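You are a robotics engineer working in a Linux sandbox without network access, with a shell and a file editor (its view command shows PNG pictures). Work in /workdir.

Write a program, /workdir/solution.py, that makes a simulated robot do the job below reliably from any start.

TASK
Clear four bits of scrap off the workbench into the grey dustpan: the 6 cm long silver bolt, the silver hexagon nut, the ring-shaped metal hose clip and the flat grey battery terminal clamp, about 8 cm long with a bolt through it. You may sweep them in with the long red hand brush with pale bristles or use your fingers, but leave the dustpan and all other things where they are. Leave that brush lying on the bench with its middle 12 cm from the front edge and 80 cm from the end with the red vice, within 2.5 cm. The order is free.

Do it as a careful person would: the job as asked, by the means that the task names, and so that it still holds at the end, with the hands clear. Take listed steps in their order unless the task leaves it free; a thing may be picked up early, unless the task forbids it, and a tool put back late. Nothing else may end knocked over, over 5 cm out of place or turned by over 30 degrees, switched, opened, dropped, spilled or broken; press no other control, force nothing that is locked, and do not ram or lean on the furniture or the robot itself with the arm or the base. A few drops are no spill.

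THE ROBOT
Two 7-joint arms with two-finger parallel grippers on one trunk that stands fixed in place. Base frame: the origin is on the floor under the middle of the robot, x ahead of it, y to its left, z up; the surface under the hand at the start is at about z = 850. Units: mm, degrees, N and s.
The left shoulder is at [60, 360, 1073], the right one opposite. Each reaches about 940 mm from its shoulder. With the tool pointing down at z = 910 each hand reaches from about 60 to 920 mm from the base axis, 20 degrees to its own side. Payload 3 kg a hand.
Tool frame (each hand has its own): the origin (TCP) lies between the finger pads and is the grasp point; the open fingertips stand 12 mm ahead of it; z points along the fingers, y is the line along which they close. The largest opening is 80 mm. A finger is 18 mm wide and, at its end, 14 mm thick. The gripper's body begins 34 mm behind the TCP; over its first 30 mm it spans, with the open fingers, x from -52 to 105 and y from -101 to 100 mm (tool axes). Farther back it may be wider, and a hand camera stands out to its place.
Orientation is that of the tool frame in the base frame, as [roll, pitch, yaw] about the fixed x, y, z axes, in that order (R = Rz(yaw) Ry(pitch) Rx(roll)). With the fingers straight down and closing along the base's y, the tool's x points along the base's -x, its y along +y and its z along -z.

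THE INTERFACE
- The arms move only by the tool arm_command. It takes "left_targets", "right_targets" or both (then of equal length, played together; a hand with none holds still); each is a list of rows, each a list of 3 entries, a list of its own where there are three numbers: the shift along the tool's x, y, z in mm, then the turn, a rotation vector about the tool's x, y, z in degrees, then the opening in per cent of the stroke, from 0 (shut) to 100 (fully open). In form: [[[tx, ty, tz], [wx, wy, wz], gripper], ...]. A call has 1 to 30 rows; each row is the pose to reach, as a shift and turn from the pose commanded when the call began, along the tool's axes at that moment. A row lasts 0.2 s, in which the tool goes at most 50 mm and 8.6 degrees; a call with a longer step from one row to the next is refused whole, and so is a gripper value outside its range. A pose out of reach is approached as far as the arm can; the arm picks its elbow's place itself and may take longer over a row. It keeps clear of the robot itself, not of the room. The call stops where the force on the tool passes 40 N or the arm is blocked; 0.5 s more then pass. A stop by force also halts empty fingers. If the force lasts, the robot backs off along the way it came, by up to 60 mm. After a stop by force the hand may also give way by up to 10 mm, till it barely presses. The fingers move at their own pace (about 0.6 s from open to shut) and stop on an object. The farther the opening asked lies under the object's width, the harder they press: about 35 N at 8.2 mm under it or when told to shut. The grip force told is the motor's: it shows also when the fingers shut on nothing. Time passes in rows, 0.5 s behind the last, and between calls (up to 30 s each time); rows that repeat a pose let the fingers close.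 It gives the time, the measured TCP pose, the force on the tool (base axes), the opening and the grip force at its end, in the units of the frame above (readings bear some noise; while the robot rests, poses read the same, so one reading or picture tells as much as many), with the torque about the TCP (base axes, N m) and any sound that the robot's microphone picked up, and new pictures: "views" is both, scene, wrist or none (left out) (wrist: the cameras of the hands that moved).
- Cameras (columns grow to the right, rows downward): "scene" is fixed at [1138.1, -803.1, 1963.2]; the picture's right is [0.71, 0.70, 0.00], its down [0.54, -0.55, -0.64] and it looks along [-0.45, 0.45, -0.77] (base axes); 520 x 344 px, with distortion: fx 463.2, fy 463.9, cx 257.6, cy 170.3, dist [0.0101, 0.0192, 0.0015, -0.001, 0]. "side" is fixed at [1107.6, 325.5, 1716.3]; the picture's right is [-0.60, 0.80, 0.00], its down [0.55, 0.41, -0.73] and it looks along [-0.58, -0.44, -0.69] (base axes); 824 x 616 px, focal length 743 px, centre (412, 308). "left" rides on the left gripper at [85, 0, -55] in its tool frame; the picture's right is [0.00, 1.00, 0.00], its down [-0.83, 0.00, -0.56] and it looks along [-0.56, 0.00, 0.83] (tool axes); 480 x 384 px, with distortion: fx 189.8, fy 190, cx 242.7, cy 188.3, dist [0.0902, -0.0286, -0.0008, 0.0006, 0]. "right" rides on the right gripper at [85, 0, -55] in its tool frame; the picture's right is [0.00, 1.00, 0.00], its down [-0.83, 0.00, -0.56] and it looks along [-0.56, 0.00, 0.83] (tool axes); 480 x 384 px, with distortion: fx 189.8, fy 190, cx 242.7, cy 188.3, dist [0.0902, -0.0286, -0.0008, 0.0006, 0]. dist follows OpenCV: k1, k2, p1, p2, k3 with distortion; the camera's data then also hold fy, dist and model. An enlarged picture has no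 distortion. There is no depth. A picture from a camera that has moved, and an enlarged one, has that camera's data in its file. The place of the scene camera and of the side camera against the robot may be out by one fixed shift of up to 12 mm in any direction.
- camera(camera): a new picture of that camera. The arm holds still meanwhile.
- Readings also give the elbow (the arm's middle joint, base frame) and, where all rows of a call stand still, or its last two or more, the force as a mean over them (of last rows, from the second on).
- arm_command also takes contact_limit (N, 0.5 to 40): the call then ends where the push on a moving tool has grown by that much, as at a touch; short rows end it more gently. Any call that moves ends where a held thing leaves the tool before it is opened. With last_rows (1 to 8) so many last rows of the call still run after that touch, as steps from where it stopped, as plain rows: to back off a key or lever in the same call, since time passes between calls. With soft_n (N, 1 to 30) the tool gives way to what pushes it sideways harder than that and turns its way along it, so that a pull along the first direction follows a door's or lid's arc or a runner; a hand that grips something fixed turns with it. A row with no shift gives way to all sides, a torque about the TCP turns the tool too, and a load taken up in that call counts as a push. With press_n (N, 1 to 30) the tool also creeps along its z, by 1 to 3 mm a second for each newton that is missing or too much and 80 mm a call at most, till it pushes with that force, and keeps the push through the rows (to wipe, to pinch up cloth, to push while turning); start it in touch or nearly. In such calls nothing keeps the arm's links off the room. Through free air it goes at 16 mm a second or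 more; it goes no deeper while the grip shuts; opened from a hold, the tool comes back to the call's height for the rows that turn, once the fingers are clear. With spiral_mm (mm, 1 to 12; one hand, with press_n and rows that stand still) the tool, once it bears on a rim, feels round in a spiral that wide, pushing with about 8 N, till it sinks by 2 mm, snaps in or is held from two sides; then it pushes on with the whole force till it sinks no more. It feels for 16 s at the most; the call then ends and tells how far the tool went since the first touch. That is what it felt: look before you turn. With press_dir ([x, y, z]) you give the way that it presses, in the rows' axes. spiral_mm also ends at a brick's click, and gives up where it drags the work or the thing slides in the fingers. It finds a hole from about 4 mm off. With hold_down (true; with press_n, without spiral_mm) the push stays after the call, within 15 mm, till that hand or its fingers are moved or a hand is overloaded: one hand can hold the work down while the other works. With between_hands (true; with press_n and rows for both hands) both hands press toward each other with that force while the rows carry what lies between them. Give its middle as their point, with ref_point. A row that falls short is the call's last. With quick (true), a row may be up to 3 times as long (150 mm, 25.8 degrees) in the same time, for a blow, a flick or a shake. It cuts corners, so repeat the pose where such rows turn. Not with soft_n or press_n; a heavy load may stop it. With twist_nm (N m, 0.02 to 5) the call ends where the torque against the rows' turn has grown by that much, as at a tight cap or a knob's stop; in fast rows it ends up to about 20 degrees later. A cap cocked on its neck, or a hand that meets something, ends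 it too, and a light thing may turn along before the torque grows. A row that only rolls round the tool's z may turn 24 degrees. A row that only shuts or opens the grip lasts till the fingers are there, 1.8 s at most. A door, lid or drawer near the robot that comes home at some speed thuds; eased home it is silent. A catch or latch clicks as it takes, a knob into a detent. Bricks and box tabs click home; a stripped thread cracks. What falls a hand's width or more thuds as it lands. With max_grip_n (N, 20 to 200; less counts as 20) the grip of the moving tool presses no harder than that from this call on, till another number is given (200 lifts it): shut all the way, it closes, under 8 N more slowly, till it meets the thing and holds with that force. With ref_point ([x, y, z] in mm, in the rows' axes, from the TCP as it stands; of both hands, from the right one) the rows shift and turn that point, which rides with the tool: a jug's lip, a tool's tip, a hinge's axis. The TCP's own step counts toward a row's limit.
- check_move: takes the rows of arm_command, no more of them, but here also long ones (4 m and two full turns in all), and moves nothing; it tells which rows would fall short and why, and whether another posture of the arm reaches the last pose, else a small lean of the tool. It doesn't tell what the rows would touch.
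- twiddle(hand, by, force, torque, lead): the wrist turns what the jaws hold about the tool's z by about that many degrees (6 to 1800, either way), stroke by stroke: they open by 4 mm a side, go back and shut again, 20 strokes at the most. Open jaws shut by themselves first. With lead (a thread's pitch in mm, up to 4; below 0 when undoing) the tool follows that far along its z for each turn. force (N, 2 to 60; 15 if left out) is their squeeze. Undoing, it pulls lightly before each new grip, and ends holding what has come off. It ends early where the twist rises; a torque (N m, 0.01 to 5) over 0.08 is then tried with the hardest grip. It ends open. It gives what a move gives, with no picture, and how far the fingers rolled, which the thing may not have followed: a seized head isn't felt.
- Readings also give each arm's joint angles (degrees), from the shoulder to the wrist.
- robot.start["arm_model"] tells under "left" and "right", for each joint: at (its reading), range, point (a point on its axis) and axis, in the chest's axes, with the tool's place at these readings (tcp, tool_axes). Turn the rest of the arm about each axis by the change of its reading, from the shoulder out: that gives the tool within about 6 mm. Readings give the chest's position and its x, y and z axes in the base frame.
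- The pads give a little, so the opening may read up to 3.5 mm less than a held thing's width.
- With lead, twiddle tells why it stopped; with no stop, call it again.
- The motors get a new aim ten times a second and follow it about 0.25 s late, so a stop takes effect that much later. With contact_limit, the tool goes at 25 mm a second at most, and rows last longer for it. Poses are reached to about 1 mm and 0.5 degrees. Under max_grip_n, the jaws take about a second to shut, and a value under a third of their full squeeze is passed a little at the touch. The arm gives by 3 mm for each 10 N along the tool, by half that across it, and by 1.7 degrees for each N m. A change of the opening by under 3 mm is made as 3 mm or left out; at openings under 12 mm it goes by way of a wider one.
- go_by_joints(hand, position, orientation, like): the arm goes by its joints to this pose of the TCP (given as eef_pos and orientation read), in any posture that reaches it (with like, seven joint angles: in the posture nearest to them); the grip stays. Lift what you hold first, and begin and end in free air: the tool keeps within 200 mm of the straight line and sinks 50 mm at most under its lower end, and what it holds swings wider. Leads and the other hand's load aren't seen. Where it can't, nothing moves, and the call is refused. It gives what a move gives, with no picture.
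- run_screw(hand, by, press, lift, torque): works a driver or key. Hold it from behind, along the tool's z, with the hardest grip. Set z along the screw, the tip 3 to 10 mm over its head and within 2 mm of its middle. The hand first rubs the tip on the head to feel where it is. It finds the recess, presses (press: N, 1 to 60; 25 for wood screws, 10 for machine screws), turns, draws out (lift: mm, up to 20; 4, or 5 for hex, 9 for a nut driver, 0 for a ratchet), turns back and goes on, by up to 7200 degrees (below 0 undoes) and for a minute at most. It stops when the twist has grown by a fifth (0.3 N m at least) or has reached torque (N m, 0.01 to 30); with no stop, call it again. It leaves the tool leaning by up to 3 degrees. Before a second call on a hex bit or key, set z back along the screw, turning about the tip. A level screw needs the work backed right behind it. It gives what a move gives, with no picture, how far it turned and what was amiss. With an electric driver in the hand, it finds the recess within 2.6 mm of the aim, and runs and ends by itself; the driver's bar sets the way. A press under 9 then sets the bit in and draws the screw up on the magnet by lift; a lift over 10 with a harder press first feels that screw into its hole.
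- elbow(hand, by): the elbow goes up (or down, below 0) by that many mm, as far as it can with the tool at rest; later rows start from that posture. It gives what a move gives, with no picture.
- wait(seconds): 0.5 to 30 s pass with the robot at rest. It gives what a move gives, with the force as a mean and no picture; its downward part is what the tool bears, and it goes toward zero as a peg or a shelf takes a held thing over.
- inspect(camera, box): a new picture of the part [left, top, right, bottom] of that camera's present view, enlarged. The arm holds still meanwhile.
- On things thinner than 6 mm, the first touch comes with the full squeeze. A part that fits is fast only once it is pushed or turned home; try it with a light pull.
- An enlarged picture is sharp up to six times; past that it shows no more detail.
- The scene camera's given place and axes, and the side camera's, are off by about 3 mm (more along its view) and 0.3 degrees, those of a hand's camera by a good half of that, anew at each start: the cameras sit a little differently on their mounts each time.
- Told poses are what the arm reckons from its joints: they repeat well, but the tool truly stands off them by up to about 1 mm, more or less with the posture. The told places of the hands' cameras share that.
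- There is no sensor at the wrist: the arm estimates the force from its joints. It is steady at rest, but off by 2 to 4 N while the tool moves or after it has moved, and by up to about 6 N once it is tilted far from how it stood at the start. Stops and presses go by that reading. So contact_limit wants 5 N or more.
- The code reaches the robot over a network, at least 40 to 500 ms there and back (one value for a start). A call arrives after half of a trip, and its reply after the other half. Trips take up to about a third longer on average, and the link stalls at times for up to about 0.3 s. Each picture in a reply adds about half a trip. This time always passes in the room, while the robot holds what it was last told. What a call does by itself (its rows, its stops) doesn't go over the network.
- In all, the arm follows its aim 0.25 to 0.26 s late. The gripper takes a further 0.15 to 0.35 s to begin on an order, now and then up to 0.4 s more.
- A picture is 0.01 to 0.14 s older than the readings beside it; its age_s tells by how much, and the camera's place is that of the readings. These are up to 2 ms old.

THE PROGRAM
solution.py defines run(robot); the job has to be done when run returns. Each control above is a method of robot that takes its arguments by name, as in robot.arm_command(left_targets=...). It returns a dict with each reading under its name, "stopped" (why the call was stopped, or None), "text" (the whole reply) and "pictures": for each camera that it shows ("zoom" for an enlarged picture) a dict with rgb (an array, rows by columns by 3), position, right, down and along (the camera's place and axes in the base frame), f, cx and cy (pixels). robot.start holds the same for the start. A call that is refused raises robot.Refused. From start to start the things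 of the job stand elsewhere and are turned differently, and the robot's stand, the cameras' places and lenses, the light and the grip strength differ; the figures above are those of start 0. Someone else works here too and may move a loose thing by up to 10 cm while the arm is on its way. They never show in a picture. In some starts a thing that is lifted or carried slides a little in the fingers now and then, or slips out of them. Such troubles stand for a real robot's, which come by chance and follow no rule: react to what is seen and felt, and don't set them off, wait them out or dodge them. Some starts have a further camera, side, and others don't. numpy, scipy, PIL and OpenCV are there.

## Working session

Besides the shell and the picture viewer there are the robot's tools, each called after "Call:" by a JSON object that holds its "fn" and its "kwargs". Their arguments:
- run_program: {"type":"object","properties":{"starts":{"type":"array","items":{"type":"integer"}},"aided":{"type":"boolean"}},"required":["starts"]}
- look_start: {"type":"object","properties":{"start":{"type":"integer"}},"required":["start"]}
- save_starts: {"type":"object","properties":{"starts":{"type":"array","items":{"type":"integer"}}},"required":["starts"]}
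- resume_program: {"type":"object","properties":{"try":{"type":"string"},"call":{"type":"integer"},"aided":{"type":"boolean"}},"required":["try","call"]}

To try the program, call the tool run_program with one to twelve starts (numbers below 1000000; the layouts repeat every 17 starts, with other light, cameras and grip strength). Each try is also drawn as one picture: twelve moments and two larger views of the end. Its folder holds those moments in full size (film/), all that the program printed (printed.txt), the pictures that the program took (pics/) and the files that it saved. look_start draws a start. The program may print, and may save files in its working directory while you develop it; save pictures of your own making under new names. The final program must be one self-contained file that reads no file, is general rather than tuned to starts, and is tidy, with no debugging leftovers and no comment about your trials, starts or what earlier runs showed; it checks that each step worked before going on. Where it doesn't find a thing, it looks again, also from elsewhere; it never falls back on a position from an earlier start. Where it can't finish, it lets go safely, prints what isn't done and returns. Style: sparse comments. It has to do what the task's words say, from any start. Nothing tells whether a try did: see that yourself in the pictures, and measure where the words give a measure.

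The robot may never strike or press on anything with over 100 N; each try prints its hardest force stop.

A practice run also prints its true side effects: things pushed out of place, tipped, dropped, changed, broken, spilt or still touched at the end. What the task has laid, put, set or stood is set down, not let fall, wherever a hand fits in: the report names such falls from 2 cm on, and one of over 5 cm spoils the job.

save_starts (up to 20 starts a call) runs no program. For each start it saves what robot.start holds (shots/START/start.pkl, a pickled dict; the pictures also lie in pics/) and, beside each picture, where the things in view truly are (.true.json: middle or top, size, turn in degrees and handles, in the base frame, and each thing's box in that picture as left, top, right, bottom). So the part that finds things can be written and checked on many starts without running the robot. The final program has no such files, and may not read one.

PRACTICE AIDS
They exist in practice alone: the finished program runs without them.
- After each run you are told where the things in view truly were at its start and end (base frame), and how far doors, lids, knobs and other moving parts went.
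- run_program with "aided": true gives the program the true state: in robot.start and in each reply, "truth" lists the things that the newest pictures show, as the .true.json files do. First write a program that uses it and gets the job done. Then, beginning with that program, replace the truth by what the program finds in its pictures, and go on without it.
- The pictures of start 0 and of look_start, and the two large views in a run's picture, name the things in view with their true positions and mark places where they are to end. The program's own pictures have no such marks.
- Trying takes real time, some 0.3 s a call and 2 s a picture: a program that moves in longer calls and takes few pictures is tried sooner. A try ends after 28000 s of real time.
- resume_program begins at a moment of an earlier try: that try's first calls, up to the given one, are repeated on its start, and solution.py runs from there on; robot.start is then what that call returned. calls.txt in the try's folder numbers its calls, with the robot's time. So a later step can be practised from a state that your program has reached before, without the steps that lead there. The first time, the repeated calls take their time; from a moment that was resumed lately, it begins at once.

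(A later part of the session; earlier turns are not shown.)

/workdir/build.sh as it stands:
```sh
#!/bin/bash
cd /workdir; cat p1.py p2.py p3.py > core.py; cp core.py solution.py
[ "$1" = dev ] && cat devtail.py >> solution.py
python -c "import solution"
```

```bash
cd /workdir && cat p1.py
```

```text
"""Put four bits of scrap into the dustpan and lay the hand brush at its place.

Units are mm and degrees in the base frame. A pose is [x, y, z, yaw, pitch];
with yaw and pitch 0 the fingers point down and the hand camera is on the robot's side.
"""
from dataclasses import dataclass, replace
from functools import cache
from itertools import combinations, product

import cv2
import numpy as np
from scipy import fft, ndimage, optimize
from scipy.spatial.transform import Rotation

BENCH = 850.0
STRIP = 290  # depth of the clear blue strip along the bench's front
MATS = 3.0  # thickness of the mats and card behind the strip
PAN_FLOOR = 3.5
BRUSH_FROM_FRONT, BRUSH_FROM_END = 120, 800


def wrap(angle):
    return (angle + 180) % 360 - 180


def turn(angle):
    c, s = np.cos(np.radians(angle)), np.sin(np.radians(angle))
    return np.array([[c, -s], [s, c]])


def distance(a, b):
    return np.hypot(a[0] - b[0], a[1] - b[1])


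# Shapes

def line(*corners, z, step=1.0):
    """Outline points [x, y, outward normal, foot, top] along a counter-clockwise chain of corners."""
    points = []
    for a, b in zip(np.array(corners[:-1], float), np.array(corners[1:], float)):
        count = max(1, round(distance(a, b) / step))
        normal = np.degrees(np.arctan2(*(b - a)[::-1])) - 90
        points += [[*(a + (b - a) * (k + 0.5) / count), normal, *np.broadcast_to(z, 2)] for k in range(count)]
    return points


def arc(x, y, radius, first=0, last=360, *, z, step=1.0):
    return [[*([x, y] + turn(a) @ [radius, 0]), a, *np.broadcast_to(z, 2)]
            for a in np.arange(first, last, np.degrees(step / radius))]


def both_sides(points):
    return points + [[x, -y, -normal, foot, top] for x, y, normal, foot, top in points]


@dataclass
class Hold:
    """A way to grip a thing, in its own frame."""
    point: tuple
    direction: float
    width: float
    cost: float = 0
    skews: tuple = (0,)  # the closing fingers turn the thing straight
    heights: tuple = (1.5,)  # of the fingertips over its foot
    lean: float = 0  # of the hand, toward the thing's +x


@dataclass(eq=False)
class Shape:
    name: str
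    outline: list  # parts that must all show
    blocks: list  # the room it takes: x from, x to, y from, y to, height
    holds: list
    sure: tuple  # the least score that counts as a sighting, on the bench and on the pan's grey
    res: float
    yaws: range
    crests: tuple = ()  # where a fingertip can bear on it: x, y, height
    sides: tuple = (1,)
    thread: float = 0
    red: bool = False
    toppled: 'Shape' = None  # its other way of resting


NUT = Shape(
    'nut',
    [line(*[turn(a) @ [9.7, 0] for a in range(0, 361, 60)], z=8), arc(0, 0, 4.25, z=8, step=0.7)],
    [(-9, 9, -9, 9, 8)],
    [Hold((0, 0), a, 17, skews=(0, -20, 20)) for a in (30, 90, 150)],
    sure=(0.74, 0.66), res=0.5, yaws=range(0, 60, 10), crests=((0, 0, 8), (4, 0, 8), (-2, 3.5, 8), (-2, -3.5, 8)))
NUT.toppled = replace(
    NUT,
    outline=[line(turn(a) @ corner, turn(a) @ end, z=17, step=0.7)
             for corner, end in (((-4.2, -3.7), (4.2, -3.7)), ((4.8, -3), (4.8, 3))) for a in (0, 180)],
    blocks=[(-10, 10, -4, 4, 17)], holds=[Hold((0, 0), 90, 9, skews=(0, -20, 20), heights=(3, 7))],
    sure=(0.79, 0.79), yaws=range(0, 180, 10), crests=((0, 0, 17),))
CLIP = Shape(
    'hose clip',
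    [arc(0, 0, 20.5, z=10), line((-8, -21), (-8, -28), (8, -28), (8.5, -26.5), (14.5, -26.5), (14.5, -22), z=10)],
    [(-21, 21, -14, 14, 10), (-15, 15, -28, 21, 12)],
    [Hold((0, 0), a, 41, abs(a) / 30, heights=(1.5, 4)) for a in range(-30, 31, 15)]
    + [Hold((0, -4), 90, 49, 3)]
    + [Hold(turn(a) @ [19.5, 0], a, 3, 7, heights=(1.5, 5.5)) for a in range(-30, 211, 15)],
    sure=(0.6, 0.48), res=0.5, yaws=range(0, 360, 8), sides=(1, -1))
BOLT = Shape(
    'bolt',
    [line((-19, -4.4), (27, -4.4), z=7), line((27, 4.4), (-19, 4.4), z=7), line((28.5, -3), (28.5, 3), z=7),
     line((-29, 6), (-29, -6), z=13) + both_sides(line((-22.5, 5), (-22.5, 8), z=13))],
    [(-29, -22, -10, 10, 18), (-22, 29, -5, 5, 13)],
    [Hold((x, 0), 90, 9, cost, skews=(0, -20, 20, -35, 35)) for x, cost in ((-6, 0), (8, 2))]
    + [Hold((0, 0), 0, 57, 4)],
    sure=(0.4, 0.23), res=1.0, yaws=range(0, 360, 5), crests=((-8, 0, 12), (5, 0, 11), (18, 0, 10)), thread=1.5)
RING, ARM = (0, 12.5), (7.5, 12.5)
CLAMP = Shape(
    'battery terminal clamp',
    [arc(-1.5, -1, 6.8, z=12.5),
     arc(-1.5, -1, 12.3, -140, -15, z=RING) + arc(-1.5, -1, 12.3, 45, 115, z=RING),
     line((12, -2.8), (35, -6.4), z=ARM) + arc(35.5, -2, 4.4, -98, 82, z=ARM) + line((36, 2.4), (10, 6.4), z=ARM),
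     line((-8, 9.2), (-34, 13), z=ARM) + arc(-34.5, 8.6, 4.4, 82, 262, z=ARM)
     + line((-22.5, -8), (-22.5, -21), (-15, -21), (-15, -10), z=7.5)],
    [(-40, 12, -14, 14, 13), (12, 40, -8, 7, 13), (-24, -14, -22, -14, 13)],
    [Hold((24, -2), 82, 12, skews=(0, -25, 25), heights=(2.5, 6), lean=15),
     Hold((-1, -1), 82, 25, 2, heights=(2.5, 6))],
    sure=(0.5, 0.45), res=0.8, yaws=range(0, 360, 4), crests=((-1, -1, 12.5),), sides=(1, -1))
PAN = Shape(
    'dustpan',
    [line((171, -119), (171, 119), z=1, step=4), line((125, -112), (125, 112), z=1, step=4),
     both_sides(line((-42, 0), (-42, 120), (10, 121), z=48, step=4) + line((35, 121), (65, 121), z=36, step=4)
                + line((125, 121), (170, 121), z=1, step=4)),
     both_sides(line((-50, 12.5), (-160, 12.5), z=55, step=4) + arc(-159, 0, 12, 90, 180, z=55, step=4))],
    [(-44, -32, -124, 124, 50), (-172, -38, -14, 14, 64), (119, 135, -120, 120, 7)]
    + [(x, end, y - 4, y + 4, min(50, 52 - x / 3))
       for x, end in zip((-40, 15, 25, 35, 50, 80, 120), (15, 25, 35, 50, 80, 120, 160)) for y in (-120, 120)],
    [], sure=(0.53, 0.53), res=2.0, yaws=range(0, 360, 3))
HEAD = (142, 0), (142, 12), (95, 17.5), (-19, 17.5), (-19, 11)
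HANDLE = (-23, 10.5), (-134, 11.5), (-142, 4), (-142, 0)
BRUSH = Shape(
    'brush',
    [both_sides(line(*HEAD, z=58, step=3)), both_sides(line(*HANDLE, z=68, step=3))],
    [(-20, 142, -19, 19, 65), (-16, 142, -26, 26, 25), (-142, 8, -12, 12, 78)],
    [Hold((x, 0), 90, 36, abs(x - 40) / 20, heights=(37, 45, 51)) for x in (30, 40, 60)],
    sure=(0.52, 0.52), res=2.0, yaws=range(0, 360, 2), red=True)
BRUSH.toppled = replace(
    BRUSH,
    outline=[both_sides(line(*HEAD, z=10, step=3)), both_sides(line(*HANDLE, z=12, step=3))],
    blocks=[(-20, 142, -26, 26, 72), (-142, -20, -12, 12, 26)],
    holds=[Hold((x, 0), 90, 22, abs(x - 40) / 20, heights=(34, 42)) for x in (20, 40, 60)])
SCRAP = NUT, CLIP, BOLT, CLAMP


@dataclass
class Thing:
    shape: Shape
    xy: np.ndarray
    yaw: float
    base: float = BENCH
    side: int = 1  # -1 when it lies upside down
    score: float = 0

    def frame(self):
        return turn(self.yaw) * [1, self.side]

    def to_base(self, points):
        return np.asarray(points) @ self.frame().T + self.xy

    def to_own(self, points):
        return (points - self.xy) @ self.frame()


# Seeing

def project(pic, points):
    rays = points - pic['position']
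    depth = np.maximum(rays @ pic['along'], 1)
    x, y = (np.clip(rays @ pic[axis] / depth, -1.6, 1.6) for axis in ('right', 'down'))
    k1, k2, p1, p2, k3 = pic.get('dist', np.zeros(5))
    r2 = x * x + y * y
    k = 1 + r2 * (k1 + r2 * (k2 + r2 * k3))
    x, y = x * k + 2 * p1 * x * y + p2 * (r2 + 2 * x * x), y * k + p1 * (r2 + 2 * y * y) + 2 * p2 * x * y
    return pic['cx'] + pic['f'] * x, pic['cy'] + pic.get('fy', pic['f']) * y


def blur(image, sigma):
    if np.iscomplexobj(image):
        return blur(image.real, sigma) + 1j * blur(image.imag, sigma)
    return cv2.GaussianBlur(np.ascontiguousarray(image), (0, 0), sigma)


def grid(corner, size, res):
    return corner + res * np.moveaxis(np.indices(size), 0, -1)


def top_view(pic, points, z, res):
    """The picture's colours at a grid of points on the plane at z, and which of them it covers."""
    points = np.dstack([points, np.full(points.shape[:2], z)])
    u, v = project(pic, points)
    pixels = res * pic['f'] / np.linalg.norm(pic['position'] - points.mean((0, 1)))
    rgb = blur(pic['rgb'].astype('f4'), 0.45 * pixels)
    view = cv2.remap(rgb, u.astype('f4'), v.astype('f4'), cv2.INTER_CUBIC, borderMode=cv2.BORDER_REPLICATE)
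    return view.clip(0, 255), (u > 2) & (v > 2) & (u < rgb.shape[1] - 3) & (v < rgb.shape[0] - 3)


def paint_edge(pic, xs, ys, axis, sign):
    """Where the bench's blue paint begins (sign 1) or ends (sign -1) along an axis, or None."""
    corner = np.array([xs[0], ys[0]])
    view, seen = top_view(pic, grid(corner, (int(np.ptp(xs)), int(np.ptp(ys))), 1.0), BENCH, 1.0)
    blue = sign * np.median((view[..., 2] - view[..., 0]) / (view[..., 2] + view[..., 0] + 20), 1 - axis)
    covered = ndimage.minimum_filter1d(seen.mean(1 - axis), 25, mode='constant') > 0.8
    step = 30 * ndimage.gaussian_filter1d(blue, 12, order=1) * covered
    if step.max() < 0.08:
        return None
    near = np.abs(np.arange(len(step)) - step.argmax()) < 10
    return corner[axis] + np.where(near, ndimage.gaussian_filter1d(blue, 2, order=1), -1).argmax()


def tall_points(pics, centre, half, res=1.5):
    """Points on whatever stands well above the bench, from the heights at which the pictures agree."""
    eye, levels = pics[0]['position'], BENCH + np.arange(0, 100, 3)
    rays = (grid(centre - half, [int(2 * half / res)] * 2, res) - eye[:2]) / (eye[2] - BENCH)
    agreement = []
    for z in levels:
        details = []
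        for pic in pics:
            view, seen = top_view(pic, eye[:2] + rays * (eye[2] - z), z, res)
            detail = np.log(view + 20) - blur(np.log(view + 20), 2)
            details.append(detail * (seen / np.sqrt(blur((detail ** 2).sum(-1), 2) + 1e-3))[..., None])
        agreement.append(np.min([blur((a * b).sum(-1), 2) for a, b in combinations(details, 2)], 0))
    z = levels[np.argmax(agreement, 0)]
    smooth = ndimage.morphological_gradient(z, 3) < 10
    patches, _ = ndimage.label(smooth & (np.max(agreement, 0) > 0.6) & (z > BENCH + 22))
    large = (patches > 0) & (np.bincount(patches.ravel())[patches] > 70)
    return np.dstack([eye[:2] + rays * (eye[2] - z[..., None]), z])[large]


def edge_field(view, seen, red):
    """Crisp edges as complex numbers: twice the normal's angle, and a strength that levels off at 1."""
    if red:
        detail = 255 * np.clip((view[..., 0] - view[..., 1:].max(-1)) / (view[..., 0] + 20), 0, 0.45)
    else:
        light = 130 * np.log(view + 30)
        detail = blur(light, 0.6) - 0.7 * blur(light, 3.0)
    gx, gy = (np.atleast_3d(cv2.Sobel(detail, cv2.CV_32F, *order)) / 8 for order in ((0, 1), (1, 0)))
    edges = blur(((gx + 1j * gy) ** 2).mean(-1), 0.7)
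    noise = 30 if red else 8 * np.percentile(np.abs(edges[seen]), 25) + 5
    return blur(edges / (np.abs(edges) + noise) * seen, 1.0).astype('c8')


def thread_score(pic, thing):
    """How clearly the shank shows a thread of the shape's pitch, from 0 to 1."""
    view, _ = top_view(pic, thing.to_base(grid([-19, -3], (184, 25), 0.25)), thing.base + 8, 0.25)
    light = np.log(view[..., 0].T + 30)
    power = (np.abs(np.fft.rfft((light - light.mean(1, keepdims=True)) * np.hanning(184), 1024)) ** 2).mean(0)
    off = np.abs(np.fft.rfftfreq(1024, 0.25) * thing.shape.thread - 1)
    peak = power[off < 0.1].max()
    return peak / (peak + 5 * np.median(power[off < 0.45]) + 1e-6)


class Matcher:
    """Fits a shape's outline to the edges in a rectangle of the bench."""

    def __init__(self, pic, shape, centre, half, base):
        self.pic, self.shape, self.centre, self.base = pic, shape, np.array(centre, float), base
        self.edges = np.vstack(shape.outline)
        self.part = np.repeat(np.arange(len(shape.outline)), [len(part) for part in shape.outline])
        self.count = np.bincount(self.part)
        self.share = np.sqrt(self.count) / np.sqrt(self.count).sum()
        self.rim = int(np.hypot(*self.edges[:, :2].T).max() / shape.res) + 4
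        self.size = [fft.next_fast_len(2 * int(h / shape.res + self.rim)) for h in half]
        self.corner = self.centre - shape.res * np.array(self.size) / 2
        self.fields = {}
        for z in np.unique(self.edges[:, 3:]):
            view, seen = top_view(pic, grid(self.corner, self.size, shape.res), base + z, shape.res)
            self.fields[z] = edge_field(view, seen, shape.red) if seen.any() else np.zeros(self.size, 'c8')

    def placed(self, thing):
        """The outline's offsets in cells, its doubled normals and the heights at which the camera sees it."""
        normal = np.exp(1j * np.radians(thing.side * self.edges[:, 2] + thing.yaw))
        facing = (normal * complex(*(self.pic['position'][:2] - thing.xy)).conjugate()).real > 0
        return (self.edges[:, :2] @ thing.frame().T / self.shape.res, normal ** 2,
                np.where(facing, self.edges[:, 3], self.edges[:, 4]))

    def part_scores(self, thing):
        offsets, normals, level = self.placed(thing)
        cells = offsets + (thing.xy - self.corner) / self.shape.res
        found = np.zeros(len(cells), complex)
        for z, field in self.fields.items():
            found[level == z] = ndimage.map_coordinates(field, cells[level == z].T, order=1)
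        return np.bincount(self.part, (found * normals.conj()).real) / self.count

    def candidates(self, side):
        spectra = {z: fft.fft2(field) for z, field in self.fields.items()}
        weights = (self.share / self.count)[self.part]
        best, best_yaw = np.full(self.size, -1, 'f4'), np.zeros(self.size)
        for yaw in self.shape.yaws:
            offsets, normals, level = self.placed(Thing(self.shape, self.centre, yaw, side=side))
            total = 0
            for z, spectrum in spectra.items():
                template = np.zeros(self.size, 'c8')
                np.add.at(template, tuple(offsets[level == z].round().astype(int).T), (weights * normals)[level == z])
                total = total + spectrum * fft.fft2(template).conj()
            score = fft.ifft2(total).real
            best_yaw[score > best] = yaw
            best = np.maximum(best, score)
        inner = np.s_[self.rim:-self.rim, self.rim:-self.rim]
        peaks = np.argwhere((best == ndimage.maximum_filter(best, 15))[inner]) + self.rim
        return [Thing(self.shape, self.corner + self.shape.res * cell, best_yaw[tuple(cell)], self.base, side)
                for cell in peaks[np.argsort(-best[tuple(peaks.T)])[:5]]]

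    def refine(self, thing):
        def moved(by):
            return replace(thing, xy=thing.xy + by[:2], yaw=wrap(thing.yaw + by[2]))

        simplex = np.vstack([np.zeros(3), np.diag([self.shape.res, self.shape.res, self.shape.yaws.step / 2])])
        fit = moved(optimize.minimize(
            lambda by: -self.part_scores(moved(by)) @ self.share, simplex[0], method='Nelder-Mead',
            options=dict(initial_simplex=simplex, xatol=0.1, fatol=0.002)).x)
        fit.score = np.exp(np.log(np.maximum(self.part_scores(fit), 0.02)).mean())
        if self.shape.thread:
            fit.score *= thread_score(self.pic, fit)
        return fit

    def best(self):
        fits = [self.refine(thing) for side in self.shape.sides for thing in self.candidates(side)]
        return max(fits, key=lambda fit: fit.score, default=Thing(self.shape, self.centre, 0))
```

```bash
cd /workdir && cat p2.py
```

```text
# Planning

SHOULDER = {'left': np.array([60.0, 360, 1073]), 'right': np.array([60.0, -360, 1073])}
PARK = {'left': np.array([430.0, 480, 1180, 0, 0]), 'right': np.array([430.0, -560, 1180, 0, 0])}
CAMERA = np.array([85, 0, -55])
CLUTTER = (STRIP + 8, 44), (STRIP + 65, 88)  # unmeasured things behind the strip: from how far back, how tall
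HOVER = BENCH + 115  # the fingertips clear everything near the strip
GRAZE = -3  # the least clearance worth a try by feel; the blocks are a little too large


def tool_axes(pose):
    (cy, cp), (sy, sp) = np.cos(np.radians(pose[3:])), np.sin(np.radians(pose[3:]))
    return np.array([[-cy * cp, -sy, -cy * sp], [-sy * cp, cy, -sy * sp], [sp, 0, -cp]])


def carried(points, pose):
    return points @ tool_axes(pose).T + pose[:3]


def raised(pose, z):
    return np.r_[pose[:2], max(pose[2], z), pose[3:]]


def hand_for(xy):
    return 'left' if xy[1] > 0 else 'right'


def reaches(hand, pose):
    along = tool_axes(pose)[:, 2]
    wrist = pose[:3] - 207 * along - SHOULDER[hand]
    depth = wrist @ along
    stretch = np.hypot(np.linalg.norm(wrist - depth * along) - 88, depth)
    last_joint = np.sign(SHOULDER[hand][1]) * (pose[3] - np.degrees(np.arctan2(wrist[1], wrist[0])))
    return abs(pose[3]) <= 110 and last_joint < 119 and stretch < 700


def station(hand, spot, height):
    """A pose from which the hand's camera looks down on the spot, as steeply as the arm's reach allows."""
    back = (SHOULDER[hand][:2] - spot) / distance(SHOULDER[hand], spot)
    for away in range(0, 400, 25):
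        x, y = spot + away * back
        pose = np.array([0, 0, 0, 0, max(15 - np.degrees(np.arctan2(spot[0] - x, height)), -15)])
        pose[:3] = [x, y, BENCH + height] - tool_axes(pose) @ CAMERA
        if reaches(hand, pose):
            return pose
    return None


@cache
def lattice(xs, ys, z, step=8):
    return np.array([[x, y, z] for x, y in product(*[np.linspace(a, b, int((b - a) / step) + 2) for a, b in (xs, ys)])])


BODY = np.vstack([lattice((-20, 20), (-88, 88), -33), lattice((-24, 24), (-102, 102), -44),
                  lattice((-52, -28), (-17, 17), -39), lattice((72, 108), (-14, 14), -45),
                  lattice((-45, 45), (-45, 45), -105, 15)])


def hand_points(opening):
    """Points in the tool frame on the hand's underside and on the ground that its fingers close over."""
    finger = np.vstack([lattice((-9, 9), (-opening / 2, 14), 12, 5), lattice((-10, 10), (14, 18), -6),
                        lattice((-11, 11), (18, 26), -24)])
    finger[:, 1] += opening / 2
    return np.vstack([BODY, finger, finger * [1, -1, 1]])


def footprint(thing):
    points = np.vstack([lattice(block[:2], block[2:4], thing.base) for block in thing.shape.blocks])
    points[:, :2] = thing.to_base(points[:, :2])
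    return points


def columns(points, size=7):
    """Blocks that stand on a grid and reach up to the points."""
    tops = {tuple(point[:2] // size * size): point[2] - BENCH for point in points[points[:, 2].argsort()]}
    return [(x, x + size, y, y + size, top) for (x, y), top in tops.items()]


class Obstacles:
    """The blocks of things, and further ones in the base frame."""

    def __init__(self, things, clutter):
        groups = [(thing.xy, thing.frame(), thing.base, thing.shape.blocks) for thing in things]
        self.centres, self.frames, self.halves, self.tops = map(np.array, zip(*[
            (xy + frame @ [x0 + x1, y0 + y1] / 2, frame, [(x1 - x0) / 2, (y1 - y0) / 2], base + top)
            for xy, frame, base, blocks in groups + [(0, np.eye(2), BENCH, clutter)]
            for x0, x1, y0, y1, top in blocks]))

    def gaps(self, points):
        """How far each point lies beside and above each block."""
        own = (points[:, :2] - self.centres[:, None]) @ self.frames
        beyond = np.abs(own) - self.halves[:, None]
        return np.maximum(beyond[..., 0], beyond[..., 1]), points[:, 2] - self.tops[:, None]

    def clearance(self, points):
        return np.maximum(*self.gaps(points)).min()


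def cheapness(way):
    return way[0]


def crowding(clearance, wanted):
    return 0.2 * max(0, wanted - clearance) + 3 * np.clip(4 - clearance, 0, 10)


def discouraged(pose, failed):
    return sum(4 * max(0, 1 - np.linalg.norm(pose - other) / 40) for other in failed)


@dataclass
class Grasp:
    hand: str
    hold: Hold
    flip: float
    pitch: float
    height: float
    skew: float
    room: float = 0  # left round the open hand

    @property
    def opening(self):
        return min(80, self.hold.width * 1.15 + 19 + abs(self.skew) / 2)

    @property
    def release(self):
        return self.hold.width + 14

    def pose(self, thing, skew=0):
        yaw = wrap(thing.yaw + thing.side * self.hold.direction - 90 + self.flip + skew)
        pose = np.array([0, 0, 0, yaw, self.pitch], float)
        axes = tool_axes(pose)
        # A leaning finger grips with its lower corner.
        pose[:2] = thing.to_base(self.hold.point) - (axes @ [-self.pitch / 6, 0, 9])[:2]
        pose[2] = thing.base + self.height + np.abs(axes[2]) @ [9, 0, 12]
        return pose


def grasps(hand, thing, obstacles, failed):
    """Every way for the hand to take the thing, with its cost."""
    for hold in thing.shape.holds:
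        for way in product((0, 180), (0, -15, 15, 30), hold.heights, hold.skews):
            grasp = Grasp(hand, hold, *way)
            pose = grasp.pose(thing, grasp.skew)
            if not (reaches(hand, pose) and reaches(hand, raised(pose, HOVER))):
                continue
            lean = np.degrees(-tool_axes(pose)[:2, 2]) @ thing.frame() - [hold.lean, 0]
            cost = hold.cost + np.hypot(*lean) / 8 + abs(grasp.skew) / 8 + (grasp.height - hold.heights[0]) / 2
            grasp.room = obstacles.clearance(carried(hand_points(grasp.opening), pose))
            cost += abs(pose[3]) / 100 + crowding(grasp.room, 14)
            yield cost + discouraged(pose, failed), grasp


def places(grasp, thing, targets, obstacles, failed):
    """Every target at which the grasp can set the thing down, with its cost."""
    hand = hand_points(grasp.release)
    start = grasp.pose(thing)
    for cost, target in targets:
        pose = grasp.pose(target)
        if reaches(grasp.hand, pose) and reaches(grasp.hand, raised(pose, HOVER)):
            cost += crowding(obstacles.clearance(carried(hand, pose)), 12) + abs(pose[3] - start[3]) / 120
            yield cost + discouraged(pose, failed), target


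def presses(hand, thing, shift, obstacles, failed):
    """Every pose in which the shut fingertips can bear on the thing and draw it by the shift, with its cost."""
    steps = np.linspace(0, [*shift, 0], int(np.hypot(*shift) / 15) + 2)
    asides = (0, 0), (0, -7), (0, 7), (-4, 0), (4, 0)
    for (*crest, top), yaw, aside in product(thing.shape.crests, range(-105, 106, 15), asides):
        pose = np.r_[thing.to_base(crest) + turn(yaw) @ aside, thing.base + top + 12, yaw, 0]
        points = carried(hand_points(0), pose)
        # Only the fingers' sloping backs may graze, never their tips.
        tips = points[points[:, 2] < pose[2] - 11]
        if (reaches(hand, raised(pose, HOVER)) and reaches(hand, pose + [*shift, 0, 0, 0])
                and obstacles.clearance(points) > GRAZE and obstacles.clearance(tips) > 1):
            room = min(obstacles.clearance(points + step) for step in steps)
            if room > GRAZE:
                yield crowding(room, 10) + np.hypot(*aside) / 2 + discouraged(pose, failed), pose


def route(hand, start, goal, points, margin, obstacles, front):
    """Poses that carry the points low over the bench, away from its edge and over what is in the way."""
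    # What is near at either end is climbed over only if the way would come nearer still.
    first, last = (obstacles.gaps(carried(points, pose))[0] - 1 for pose in (start, goal))
    berth = np.minimum(first, last.clip(9, 20))

    def lift_needed(pose):
        beside, above = obstacles.gaps(carried(points, pose))
        return np.max(margin - above[beside < berth], initial=margin)

    def through(*vias):
        corners = np.array([start[:2], *vias, goal[:2]])
        reached = np.r_[0, np.cumsum(np.hypot(*np.diff(corners, axis=0).T) + 1e-6)]
        length = reached[-1]
        along = np.linspace(0, length, int(max(length / 20, abs(goal[3] - start[3]) / 6)) + 2)
        poses = start + np.outer(np.interp(along, [min(60, length / 3), length], [0, 1]), goal - start)
        poses[:, :2] = np.transpose([np.interp(along, reached, c) for c in corners.T])
        if not all(reaches(hand, raised(pose, HOVER - 40)) and reaches(hand, pose) for pose in poses):
            return 1e6 + length, poses + [0, 0, 80, 0, 0]
        lift = (np.array([lift_needed(pose) for pose in poses]) - np.abs(along - along[:, None])).max(1)
        poses[:, 2] += lift
        brink = np.maximum(front + 90 - poses[:, 0], 0)
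        return length * np.mean(1 + (lift - margin + brink) / 12) + 10 * lift.max(), poses

    ys = np.linspace(min(start[1], goal[1]) - 140, max(start[1], goal[1]) + 140, 9)
    ways = [through()] + [through((front + x, y)) for x in (90, 160, 230, 290) for y in ys]
    return min(ways, key=cheapness)[1]
```

```bash
cd /workdir && cat p3.py; cat devtail.py
```

```text
# Moving

class Arms:
    def __init__(self, robot):
        self.robot, self.state = robot, robot.start
        self.opening = {'left': 80, 'right': 80}

    def pose(self, hand):
        axes = Rotation.from_euler('xyz', self.state[hand + '_orientation'], degrees=True).as_matrix()
        yaw, pitch, _ = Rotation.from_matrix(axes * [-1, 1, -1]).as_euler('ZYX', degrees=True)
        return np.r_[self.state[hand + '_eef_pos'], yaw, pitch]

    def width(self, hand):
        return self.state[hand + '_width']

    def holds(self, hand):
        return self.opening[hand] == 0 and self.width(hand) > 0.6

    def move(self, hand, *stops, step=40, **options):
        """Goes through the poses in straight lines and tells whether the hand arrived."""
        path = [self.pose(hand)]
        for stop in stops:
            change = stop - path[-1]
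            count = int(max(np.linalg.norm(change[:3]) / step, np.linalg.norm(change[3:]) / 7)) + 1
            path += list(np.linspace(path[-1], stop, count + 1)[1:])
        for first in range(1, len(path), 24):
            chunk = path[first:first + 24]
            here = self.state[hand + '_eef_pos']
            back = Rotation.from_euler('xyz', self.state[hand + '_orientation'], degrees=True).inv()
            rows = [[back.apply(pose[:3] - here).tolist(),
                     (back * Rotation.from_matrix(tool_axes(pose))).as_rotvec(degrees=True).tolist(),
                     self.opening[hand] / 0.8] for pose in chunk]
            self.state = self.robot.arm_command(**{hand + '_targets': rows}, **options)
            if self.state['stopped'] or np.linalg.norm(self.pose(hand) - chunk[-1]) > 6:
                return False
        return True

    def grip(self, hand, opening):
        self.opening[hand] = opening
        rows = [[[0, 0, 0], [0, 0, 0], opening / 0.8]] * 3
        self.state = self.robot.arm_command(**{hand + '_targets': rows}, max_grip_n=60)

    def lower(self, hand, pose):
        """Goes down to the pose by feel and tells how far above it the hand stopped."""
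        self.move(hand, pose, step=5, contact_limit=8)
        return self.pose(hand)[2] - pose[2]

    def draw(self, hand, pose, shift):
        """Bears on the thing under the pose and moves by the shift, as long as the fingertips stay on its top."""
        self.lower(hand, pose - [0, 0, 4, 0, 0])
        count = round(np.hypot(*shift) / 12)
        for _ in range(count):
            here = self.pose(hand)
            if not (-2.5 < here[2] - pose[2] < 6 and self.move(
                    hand, here + [*shift / count, 0, 0, 0], step=2.5, press_n=6, contact_limit=15)):
                return

    def rise(self, hand):
        return self.move(hand, raised(self.pose(hand), HOVER), step=25)

    def travel(self, hand, pose, opening=80):
        """Takes the empty hand to a pose over the bench, with the other hand out of its way."""
        other = 'left' if hand == 'right' else 'right'
        for side, goal, gap in (other, PARK[other], 80), (hand, pose, opening):
            if np.linalg.norm(self.pose(side) - goal) > 3 or self.opening[side] != gap:
                if self.pose(side)[2] < HOVER - 5 and not self.rise(side):
                    return False
                self.opening[side] = gap
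                if not self.move(side, raised(self.pose(side), HOVER + 50), raised(goal, HOVER + 50), goal):
                    return False
        return True

    def picture(self, hand):
        return self.robot.camera(camera=hand)['pictures'][hand]

    def zoom(self, hand, centre, half):
        """An enlarged picture of a rectangle of the bench."""
        corners = np.array([[*(centre + np.multiply(half, signs)), BENCH + 8] for signs in product((-1, 1), repeat=2)])
        pose = self.pose(hand)
        axes = tool_axes(pose)
        pic = dict(self.robot.start['pictures'][hand], position=carried(CAMERA, pose),
                   right=axes[:, 1], down=axes @ [-0.83, 0, -0.56], along=axes @ [-0.56, 0, 0.83])
        u, v = project(pic, corners)
        height, width = pic['rgb'].shape[:2]
        box = np.clip([u.min(), v.min(), u.max() + 1, v.max() + 1],
                      [0, 0, 40, 40], [width - 40, height - 40, width, height])
        return self.robot.inspect(camera=hand, box=box.astype(int).tolist())['pictures']['zoom']


# The job

ORDER = {CLAMP: 0, BOLT: 10, CLIP: 12, NUT: 16, BRUSH: 36}  # big scrap first, unless something is in its way
TRIES = 9  # for each thing


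@dataclass
class Plan:
    cost: float
    shape: Shape
    thing: Thing
    grasp: Grasp
    target: Thing
    obstacles: Obstacles


class Job:
    def __init__(self, robot):
        self.arms = Arms(robot)
        self.front = self.brush_goal = None
        self.things = {}  # where each shape was last seen or held
        self.missing = {PAN, BRUSH, *SCRAP}
        self.failed = []  # poses at which a grasp or a carry did not work, or a slide was tried
        self.tries = dict.fromkeys(ORDER, 0)

    def measure_bench(self):
        """Finds the front edge and the left end, where the vice stands."""
        for x, y in (490, 620), (420, 700), (560, 540):
            self.arms.travel('left', station('left', np.array([x, y]), 410))
            pic = self.arms.picture('left')
            front = paint_edge(pic, (x - 210, x + 130), (y - 170, y + 30), 0, 1)
            end = front and paint_edge(pic, (front + STRIP - 90, front + STRIP - 10), (y, y + 530), 1, -1)
            if end:
                self.front = front
                self.brush_goal = np.array([front + BRUSH_FROM_FRONT, end - BRUSH_FROM_END])
                return True
        return False

    def over_pan(self, points, xs=(-40, 150), half_width=120):
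        if PAN not in self.things:
            return False
        x, y = self.things[PAN].to_own(points).T
        return bool(np.all((xs[0] < x) & (x < xs[1]) & (np.abs(y) < half_width)))

    def behind_strip(self, xy):
        return xy[0] > self.front + STRIP + 10

    def surface(self, shape, xy):
        if shape in (PAN, BRUSH, BRUSH.toppled):
            return BENCH
        return BENCH + (PAN_FLOOR if self.over_pan(xy) else MATS * self.behind_strip(xy))

    def in_place(self, thing, slack=0):
        if thing.shape in (BRUSH, BRUSH.toppled):
            return distance(thing.xy, self.brush_goal) < 10 + slack
        return (self.over_pan(thing.xy, (-32 - slack, 102 + slack), 100 + slack)
                and self.over_pan(footprint(thing)[:, :2], (-60, 118 + slack), 140))

    def match(self, pic, posture, spot, half):
        """The best fit in the picture, with a score of 1 or more for a sighting."""
        fit = Matcher(pic, posture, spot, half, self.surface(posture, spot)).best()
        fit.base = self.surface(posture, fit.xy)
        fit.score /= posture.sure[self.over_pan(fit.xy, (-40, 112))]
        return fit

    def look(self, spot, half, shapes, height, toppled, enough):
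        """Looks down on a rectangle of the bench, notes the shapes seen there and gives their best fits."""
        hand = hand_for(spot)
        pose = station(hand, spot, height)
        if pose is None:
            return []
        self.arms.travel(hand, pose)
        pic = self.arms.zoom(hand, spot, np.add(half, 35)) if shapes[0] in SCRAP else self.arms.picture(hand)
        fits = []
        for shape in shapes:
            postures = [shape, shape.toppled] if toppled and shape.toppled else [shape]
            fit = max((self.match(pic, posture, spot, half) for posture in postures), key=lambda fit: fit.score)
            if fit.score >= enough:
                self.things[shape] = fit
                self.missing.discard(shape)
            fits.append(fit)
        return fits

    def spots(self, near, half, shifted):
        """The middles of rectangles that cover the bench within reach, the nearest first."""
        xs = np.arange(self.front + half[0] * (not shifted), self.front + 440, 2 * half[0])
        ys = [y for y in half[1] * np.arange(shifted - 11, 11, 2) if abs(y) < 760]
        return sorted(map(np.array, product(xs, ys)),
                      key=lambda xy: (distance(xy, near) // 220, hand_for(xy) != hand_for(near), distance(xy, near)))

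    def find(self, *wanted):
        """Looks where the things were last, then ever farther off, and all over again from other places."""
        self.missing.update(wanted)
        last = {shape: self.things[shape].xy for shape in wanted if shape in self.things}
        near = next(iter(last.values()), (self.front + STRIP / 2, 0))
        small = wanted[0] in SCRAP
        half, height = ((60, 80), 340) if small else ((150, 250), 390)
        views = [([shape], xy, height, self.things[shape].shape is shape.toppled) for shape, xy in last.items()]
        views += [(wanted, xy, height - 50 * again, again) for again in (0, 1) for xy in self.spots(near, half, again)]
        for expected, spot, height, toppled in views:
            shapes = [shape for shape in expected if shape in self.missing]
            if shapes and not small:
                self.look(spot, half, shapes, height, toppled=True, enough=1)
            elif shapes:
                shapes += [shape for shape in SCRAP if shape not in self.missing
                           and (np.abs(self.things[shape].xy - spot) < half).all()]
                for shape, fit in zip(shapes, self.look(spot, half, shapes, height, toppled, enough=1.25)):
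                    # A doubtful sighting is settled from closer by.
                    if shape in self.missing and fit.score > 0.82:
                        self.look(fit.xy, (25, 25), [shape], 250, toppled, enough=min(1, 2.1 - fit.score))
        return self.missing.isdisjoint(wanted)

    def clutter(self, xy, measure):
        """Blocks for the things behind the strip; round a spot among them they are measured from three pictures."""
        if xy[0] < self.front + STRIP - 30:
            return [(self.front + back, 2000, -2000, 2000, top) for back, top in CLUTTER]
        blocks = [(self.front + back, 2000, *ys, top)
                  for back, top in CLUTTER for ys in ((-2000, xy[1] - 115), (xy[1] + 115, 2000))]
        hand = hand_for(xy)
        pose = station(hand, xy, 300)
        if measure and pose is not None:
            pics = []
            for aside in (0, 0), (-50, 30), (-50, -30):
                self.arms.travel(hand, pose + [*aside, 0, 0, 0])
                pics.append(self.arms.zoom(hand, xy, (150, 150)))
            blocks += [block for block in columns(tall_points(pics, xy, 150)) if self.behind_strip(block)]
        return blocks

    def laid(self, thing, xy, yaw):
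        return replace(thing, xy=xy, yaw=yaw, base=self.surface(thing.shape, xy))

    def brush_targets(self, brush, obstacles):
        for yaw, off in product((-90, 90), (0, -15, 15, -30, 30)):
            target = self.laid(brush, self.brush_goal, yaw + off)
            room = obstacles.clearance(footprint(target))
            yield abs(off) / 10 + abs(wrap(target.yaw - brush.yaw)) / 30 + crowding(room, 20), target

    def pan_targets(self, thing, obstacles):
        pan = self.things[PAN]
        for x, y, yaw in product((10, 30, 48, 64, 80), range(-80, 81, 16), range(0, 360, 15)):
            target = self.laid(thing, pan.to_base([x, y]), pan.yaw + yaw)
            points = footprint(target)
            if self.over_pan(points[:, :2], (-25, 104), 97):
                # Filling the pan from its sides leaves room for the rest.
                aside = np.abs(pan.to_own(points[:, :2])[:, 1]).min()
                yield 4 - aside / 15 + crowding(obstacles.clearance(points) - 4, 12), target

    def handover_targets(self, thing, obstacles):
        """Free spots nearer to the pan, from which the other hand can go on."""
        pan = self.things[PAN]
        for x, y in product((100, 180), range(-500, 501, 50)):
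            target = self.laid(thing, np.array([self.front + x, y]), thing.yaw)
            left = distance(target.xy, pan.xy)
            if 220 < left < distance(thing.xy, pan.xy) - 60:
                yield 12 + left / 60 + crowding(obstacles.clearance(footprint(target)) - 40, 30), target

    def plan(self, shape, clutter):
        """The cheapest way to take a thing to its place, or on the way there."""
        thing = self.things[shape]
        obstacles = Obstacles([other for other in self.things.values() if other is not thing], clutter)
        targets = list((self.brush_targets if shape is BRUSH else self.pan_targets)(thing, obstacles))
        plans = []
        for hand in SHOULDER:
            if shape in SCRAP and hand != hand_for(self.things[PAN].xy):
                spare = list(self.handover_targets(thing, obstacles))
            else:
                spare = []
            for cost, grasp in sorted(grasps(hand, thing, obstacles, self.failed), key=cheapness)[:3]:
                cost += distance(SHOULDER[hand], thing.xy) / 200
                plans += [Plan(cost + more, shape, thing, grasp, target, obstacles)
                          for more, target in places(grasp, thing, targets + spare, obstacles, self.failed)]
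        return min(plans, key=lambda plan: plan.cost, default=None)

    def shifts(self, hand, thing, obstacles):
        """Straight ways to where a cramped thing is in place or can be gripped, with their costs."""
        for angle, length in product(range(0, 360, 30), (30, 70, 130, 180)):
            shift = turn(self.things[PAN].yaw + angle) @ [length, 0]
            target = self.laid(thing, thing.xy + shift, thing.yaw)
            points = footprint(target)
            room = obstacles.clearance(points)
            safe = self.front + 45 < target.xy[0] and (shift[0] < 3 or points[:, 0].max() < self.front + STRIP + 5)
            if safe and room > 1 and self.over_pan(target.xy) == self.over_pan(thing.xy):
                costs = [0] if self.in_place(target) else [cost for cost, _ in grasps(hand, target, obstacles, [])]
                yield min(costs, default=99) + crowding(room, 15) + length / 30, shift

    def slide(self, shape, obstacles):
        """Draws a thing clear of a wall or a neighbour under the fingertips; tells whether there was a way to."""
        arms, thing = self.arms, self.things[shape]
        hand = hand_for(thing.xy)
        for _, shift in sorted(self.shifts(hand, thing, obstacles), key=cheapness)[:8]:
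            _, pose = min(presses(hand, thing, shift, obstacles, self.failed), key=cheapness, default=(0, None))
            if pose is not None:
                self.failed.append(pose)
                if arms.travel(hand, raised(pose, HOVER), 0):
                    arms.draw(hand, pose, shift)
                    self.things[shape] = replace(thing, xy=thing.xy + (arms.pose(hand) - pose)[:2])
                arms.rise(hand)
                return True
        return False

    def pick(self, thing, grasp):
        arms, hand = self.arms, grasp.hand
        pose = grasp.pose(thing, grasp.skew)
        if arms.travel(hand, raised(pose, HOVER), grasp.opening) and arms.lower(hand, pose) < 4:
            arms.grip(hand, 0)
            if arms.holds(hand) and abs(arms.width(hand) - grasp.hold.width) < 5:
                return True
            arms.grip(hand, grasp.opening)
        self.failed.append(pose)
        return False

    def carry(self, plan, target):
        """Takes the held thing to the target and stands it there; tells whether that worked."""
        arms, grasp, hand = self.arms, plan.grasp, plan.grasp.hand
        start, goal, now = grasp.pose(plan.thing), grasp.pose(target), arms.pose(hand)
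        load = (footprint(plan.thing) - start[:3]) @ tool_axes(start)
        margin = 8 if plan.shape is BRUSH else 10 + np.hypot(*load[:, :2].T).max() / 5
        points = np.vstack([load, hand_points(grasp.hold.width)])
        poses = route(hand, np.r_[now[:2], start[2], now[3:]], goal, points, margin, plan.obstacles, self.front)
        if not (arms.move(hand, raised(poses[0], now[2]), step=10) and arms.move(hand, *poses[1:], step=35)):
            return False
        if arms.lower(hand, goal) > 3 and arms.holds(hand):
            # What has slid in the fingers touches early and may have been dragged askew.
            arms.move(hand, arms.pose(hand) + [0, 0, 8, 0, 0], step=4)
            return arms.lower(hand, goal) < 15
        return True

    def shift(self, plan):
        """One try at taking a thing to its target; afterwards it is expected where the fingers last had it."""
        arms, grasp, hand = self.arms, plan.grasp, plan.grasp.hand
        if self.pick(plan.thing, grasp):
            for target in plan.target, plan.thing:
                if self.carry(plan, target) or not arms.holds(hand):
                    break
                self.failed += [grasp.pose(plan.thing), grasp.pose(target)]
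            pose = grasp.pose(target)
            self.things[plan.shape] = replace(target, xy=target.xy + (arms.pose(hand) - pose)[:2])
            self.let_go(hand, pose[2], grasp.release)
        arms.rise(hand)

    def let_go(self, hand, z, opening):
        arms = self.arms
        if arms.holds(hand):
            if arms.pose(hand)[2] > z + 15:
                arms.lower(hand, np.r_[arms.pose(hand)[:2], z, arms.pose(hand)[3:]])
            arms.grip(hand, opening)

    def to_do(self, shape):
        return self.missing.isdisjoint((shape, PAN)) and not self.in_place(self.things[shape])

    def waiting(self):
        return [shape for shape in ORDER if self.to_do(shape) and self.tries[shape] < TRIES]

    def step(self):
        """Moves the next thing and checks where it ended; tells whether there was any to move."""
        plans = [self.plan(shape, self.clutter(self.things[shape].xy, measure=False)) for shape in self.waiting()]
        first = min(filter(None, plans), key=lambda plan: plan.cost + ORDER[plan.shape], default=None)
        if first is None:
            return False
        shape, clutter = first.shape, self.clutter(first.thing.xy, measure=True)
        self.tries[shape] += 1
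        if self.find(shape) and self.to_do(shape) and distance(self.things[shape].xy, first.thing.xy) < 20:
            plan = self.plan(shape, clutter)
            if plan:
                slid = plan.grasp.room < 1 and shape.crests and self.slide(shape, plan.obstacles)
                if not slid and plan.grasp.room > GRAZE:
                    self.shift(plan)
                pan = self.things[PAN]
                if shape in SCRAP and self.find(PAN) and distance(pan.xy, self.things[PAN].xy) > 5:
                    self.tries[shape] += 2  # what keeps nudging the pan is given up sooner
                self.find(shape)
        return True

    def survey(self):
        self.find(PAN, BRUSH)
        self.find(*SCRAP)

    def work(self):
        if not self.measure_bench():
            return
        self.survey()
        while self.step():
            if not self.waiting():
                self.survey()

    def finish(self):
        for hand in PARK:
            self.let_go(hand, BENCH + 13, 80)
        self.arms.travel('left', PARK['left'])

    def undone(self):
        if self.front is None:
            return ["the bench's edges were not found, so nothing was moved"]
        notes = [f'the {shape.name} was not found' for shape in (PAN, BRUSH, *SCRAP) if shape in self.missing]
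        return notes + [f'the {shape.name} is not ' + ('at its place' if shape is BRUSH else 'in the dustpan')
                        for shape in (*SCRAP, BRUSH)
                        if shape not in self.missing and not self.in_place(self.things[shape], slack=14)]


def run(robot):
    job = Job(robot)
    for part in job.work, job.finish:
        try:
            part()
        except robot.Refused as refusal:
            print('A move was refused:', refusal)
    undone = job.undone()
    if undone:
        print('Not done:', '; '.join(undone))
    else:
        print('Done: the scrap is in the dustpan and the brush is at its place.')


# ---- development logger (not part of the final program)
import pickle as _pk, time as _time
def _log(*a):
    with open('log.txt', 'a') as f: print(*a, file=f)
_T = {}; _PICS = []
_NAMES = {'hand brush': 'brush'}
def _truth(r):
    for t in r.get('truth', []):
        n = _NAMES.get(t['name'], t['name'])
        if n in ('bolt', 'nut', 'hose clip', 'battery terminal clamp', 'brush', 'dustpan') and 'centre' in t:
            new = np.array([*t['centre'][:2], t['foot_top_z'][0], t['yaw'], t['foot_top_z'][1]])
            if n == 'hose clip': new[:2] += turn(new[3]) @ [0, 4]
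            if n in _T and np.abs(new - _T[n]).max() > 2.5: _log('      TRUTH', n, _T[n].round().tolist(), '->', new.round().tolist(), 'tilt', t['tilt'])
            _T[n] = new
class _Proxy:
    def __init__(s, r): s.r = r; s.start = r.start; s.Refused = r.Refused; _truth(r.start)
    def __getattr__(s, n):
        def f(**k):
            r = getattr(s.r, n)(**k); _truth(r)
            if n == 'arm_command':
                h = 'left' if 'left_targets' in k else 'right'
                extra = [l for l in r['text'].split('\n') if not l.startswith(('t:', 'left', 'right', 'chest'))]
                _log('   ', r['t'], h[0], len(k[h + '_targets']), 'g' if 'contact_limit' in k else '', np.round(r[h + '_eef_pos']).astype(int).tolist(), np.round(r[h + '_orientation']).astype(int).tolist(), 'w', r[h + '_width'], r[h + '_grip_force'], 'F', r[h + '_force'], ('STOP ' + r['stopped']) if r['stopped'] else '', ('X ' + str(extra)) if extra and not r['stopped'] else '')
            else:
                for p in r['pictures'].values(): _PICS.append(dict(p, truth={k: v.copy() for k, v in _T.items()}))
            return r
        return f
def _wrap(cls, name, before=None, after=None):
    orig = getattr(cls, name)
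    def f(s, *a, **k):
        if before: before(s, *a, **k)
        r = orig(s, *a, **k)
        if after: after(s, r, *a, **k)
        return r
    setattr(cls, name, f)
def _looked(s, fits, spot, half, shapes, height, toppled, enough):
    if fits: _PICS[-1].update(spot=spot, half=half, base=s.surface(shapes[0], spot), shapes=[x.name for x in shapes], front=s.front, fits=[(f.shape.name, f.score, f.xy, f.yaw, f.side) for f in fits])
    def one(f):
        t = _T.get(f.shape.name); hit = f.score >= enough
        there = t is not None and (np.abs(t[:2] - spot) < half).all()
        if not hit and not there: return f'{f.shape.name.split()[-1]} {f.score:.2f}'
        e = f' e{distance(t, f.xy):.1f}' if t is not None else ''
        tag = ' FALSE' if hit and t is not None and distance(t, f.xy) > 12 else ' MISS' if not hit and f.score < 1 else ''
        return f'[{f.shape.name.split()[-1]} {f.score:.2f} {f.xy.round().astype(int).tolist()} {f.yaw:.0f}{"F" if f.side < 0 or f.shape in (BRUSH.toppled, NUT.toppled) else ""}{e}{tag}]'
    _log('  look', len(_PICS) - 1, np.round(spot).astype(int).tolist(), height, *map(one, fits))
_wrap(Job, 'look', after=_looked)
_wrap(Job, 'find', before=lambda s, *w: _log(' find', [x.name for x in w]), after=lambda s, r, *w: r or _log(' NOTFOUND', [x.name for x in w if x in s.missing]))
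_wrap(Job, 'measure_bench', after=lambda s, r: _log('bench', s.front, s.brush_goal))
_wrap(Job, 'shift', before=lambda s, p: _log('SHIFT', p.thing.shape.name, 'cost %.1f' % p.cost, p.grasp.hand, p.grasp.hold.point, p.grasp.hold.direction, 'pitch', p.grasp.pitch, 'h', p.grasp.height, 'skew', p.grasp.skew, p.grasp.pose(p.thing, p.grasp.skew).round().tolist(), '-> pan', s.things[PAN].to_own(p.target.xy).round().tolist(), p.grasp.pose(p.target).round().tolist()))
_wrap(Job, 'slide', before=lambda s, t, o: _log('SLIDE', t.name, 'pan', s.things[PAN].to_own(s.things[t].xy).round().tolist()), after=lambda s, r, *a: r or _log('NOSLIDE'))
_wrap(Job, 'carry', after=lambda s, r, p, t: r or not s.arms.holds(p.grasp.hand) or _log('CARRYFAIL'))
_wrap(Job, 'pick', after=lambda s, r, *a: r or _log('PICKFAIL'))
_wrap(Job, 'clutter', after=lambda s, r, xy, measure: measure and len(r) > 2 and (_log('  relief', len(r)), _PICS[-1].update(relief=r, at=xy)))
_run = run
def run(robot):
    try: _run(_Proxy(robot))
    finally:
        _log('cpu', _time.process_time())
        _pk.dump(dict(pics=_PICS, truth=_T), open('data.pkl', 'wb'))
```

```bash
cd /workdir && ./build.sh dev && ls runs | tail -12 && ls runs/034_start3406 && cat runs/034_start3406/calls.txt | head -60
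```

```text
033_start600002
033_start8
033_start96677
034_start3400
034_start3401
034_start3402
034_start3403
034_start3404
034_start3405
034_start3406
034_start3407
034_start3408
calls.txt
film
film.png
pics
printed.txt
solution.py
1 3.4 s arm_command
2 5.9 s arm_command
3 6.0 s camera
4 8.1 s arm_command
5 10.9 s arm_command
6 10.9 s camera
7 21.5 s arm_command
8 24.1 s arm_command
9 24.1 s camera
10 29.7 s arm_command
11 33.5 s arm_command
12 33.6 s inspect
13 37.9 s arm_command
14 38.0 s inspect
15 41.7 s arm_command
16 41.8 s inspect
17 44.1 s arm_command
18 44.2 s inspect
19 50.0 s arm_command
20 53.6 s arm_command
21 53.6 s inspect
22 57.5 s arm_command
23 57.6 s inspect
24 61.1 s arm_command
25 61.1 s inspect
26 63.4 s arm_command
27 63.5 s inspect
28 68.3 s arm_command
29 71.3 s arm_command
30 71.4 s inspect
31 74.3 s arm_command
32 74.3 s inspect
33 78.0 s arm_command
34 78.0 s inspect
35 81.3 s arm_command
36 81.3 s inspect
37 84.7 s arm_command
38 84.7 s inspect
39 99.0 s arm_command
40 99.0 s inspect
41 100.5 s arm_command
42 100.6 s inspect
43 102.0 s arm_command
44 102.1 s inspect
45 104.8 s arm_command
46 104.8 s inspect
47 119.8 s arm_command
48 124.3 s arm_command
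49 126.1 s arm_command
50 131.8 s arm_command
51 135.2 s arm_command
52 136.8 s arm_command
53 138.4 s arm_command
54 139.8 s arm_command
55 143.4 s arm_command
56 143.4 s camera
57 147.2 s arm_command
58 147.3 s inspect
59 161.6 s arm_command
60 164.7 s arm_command
```

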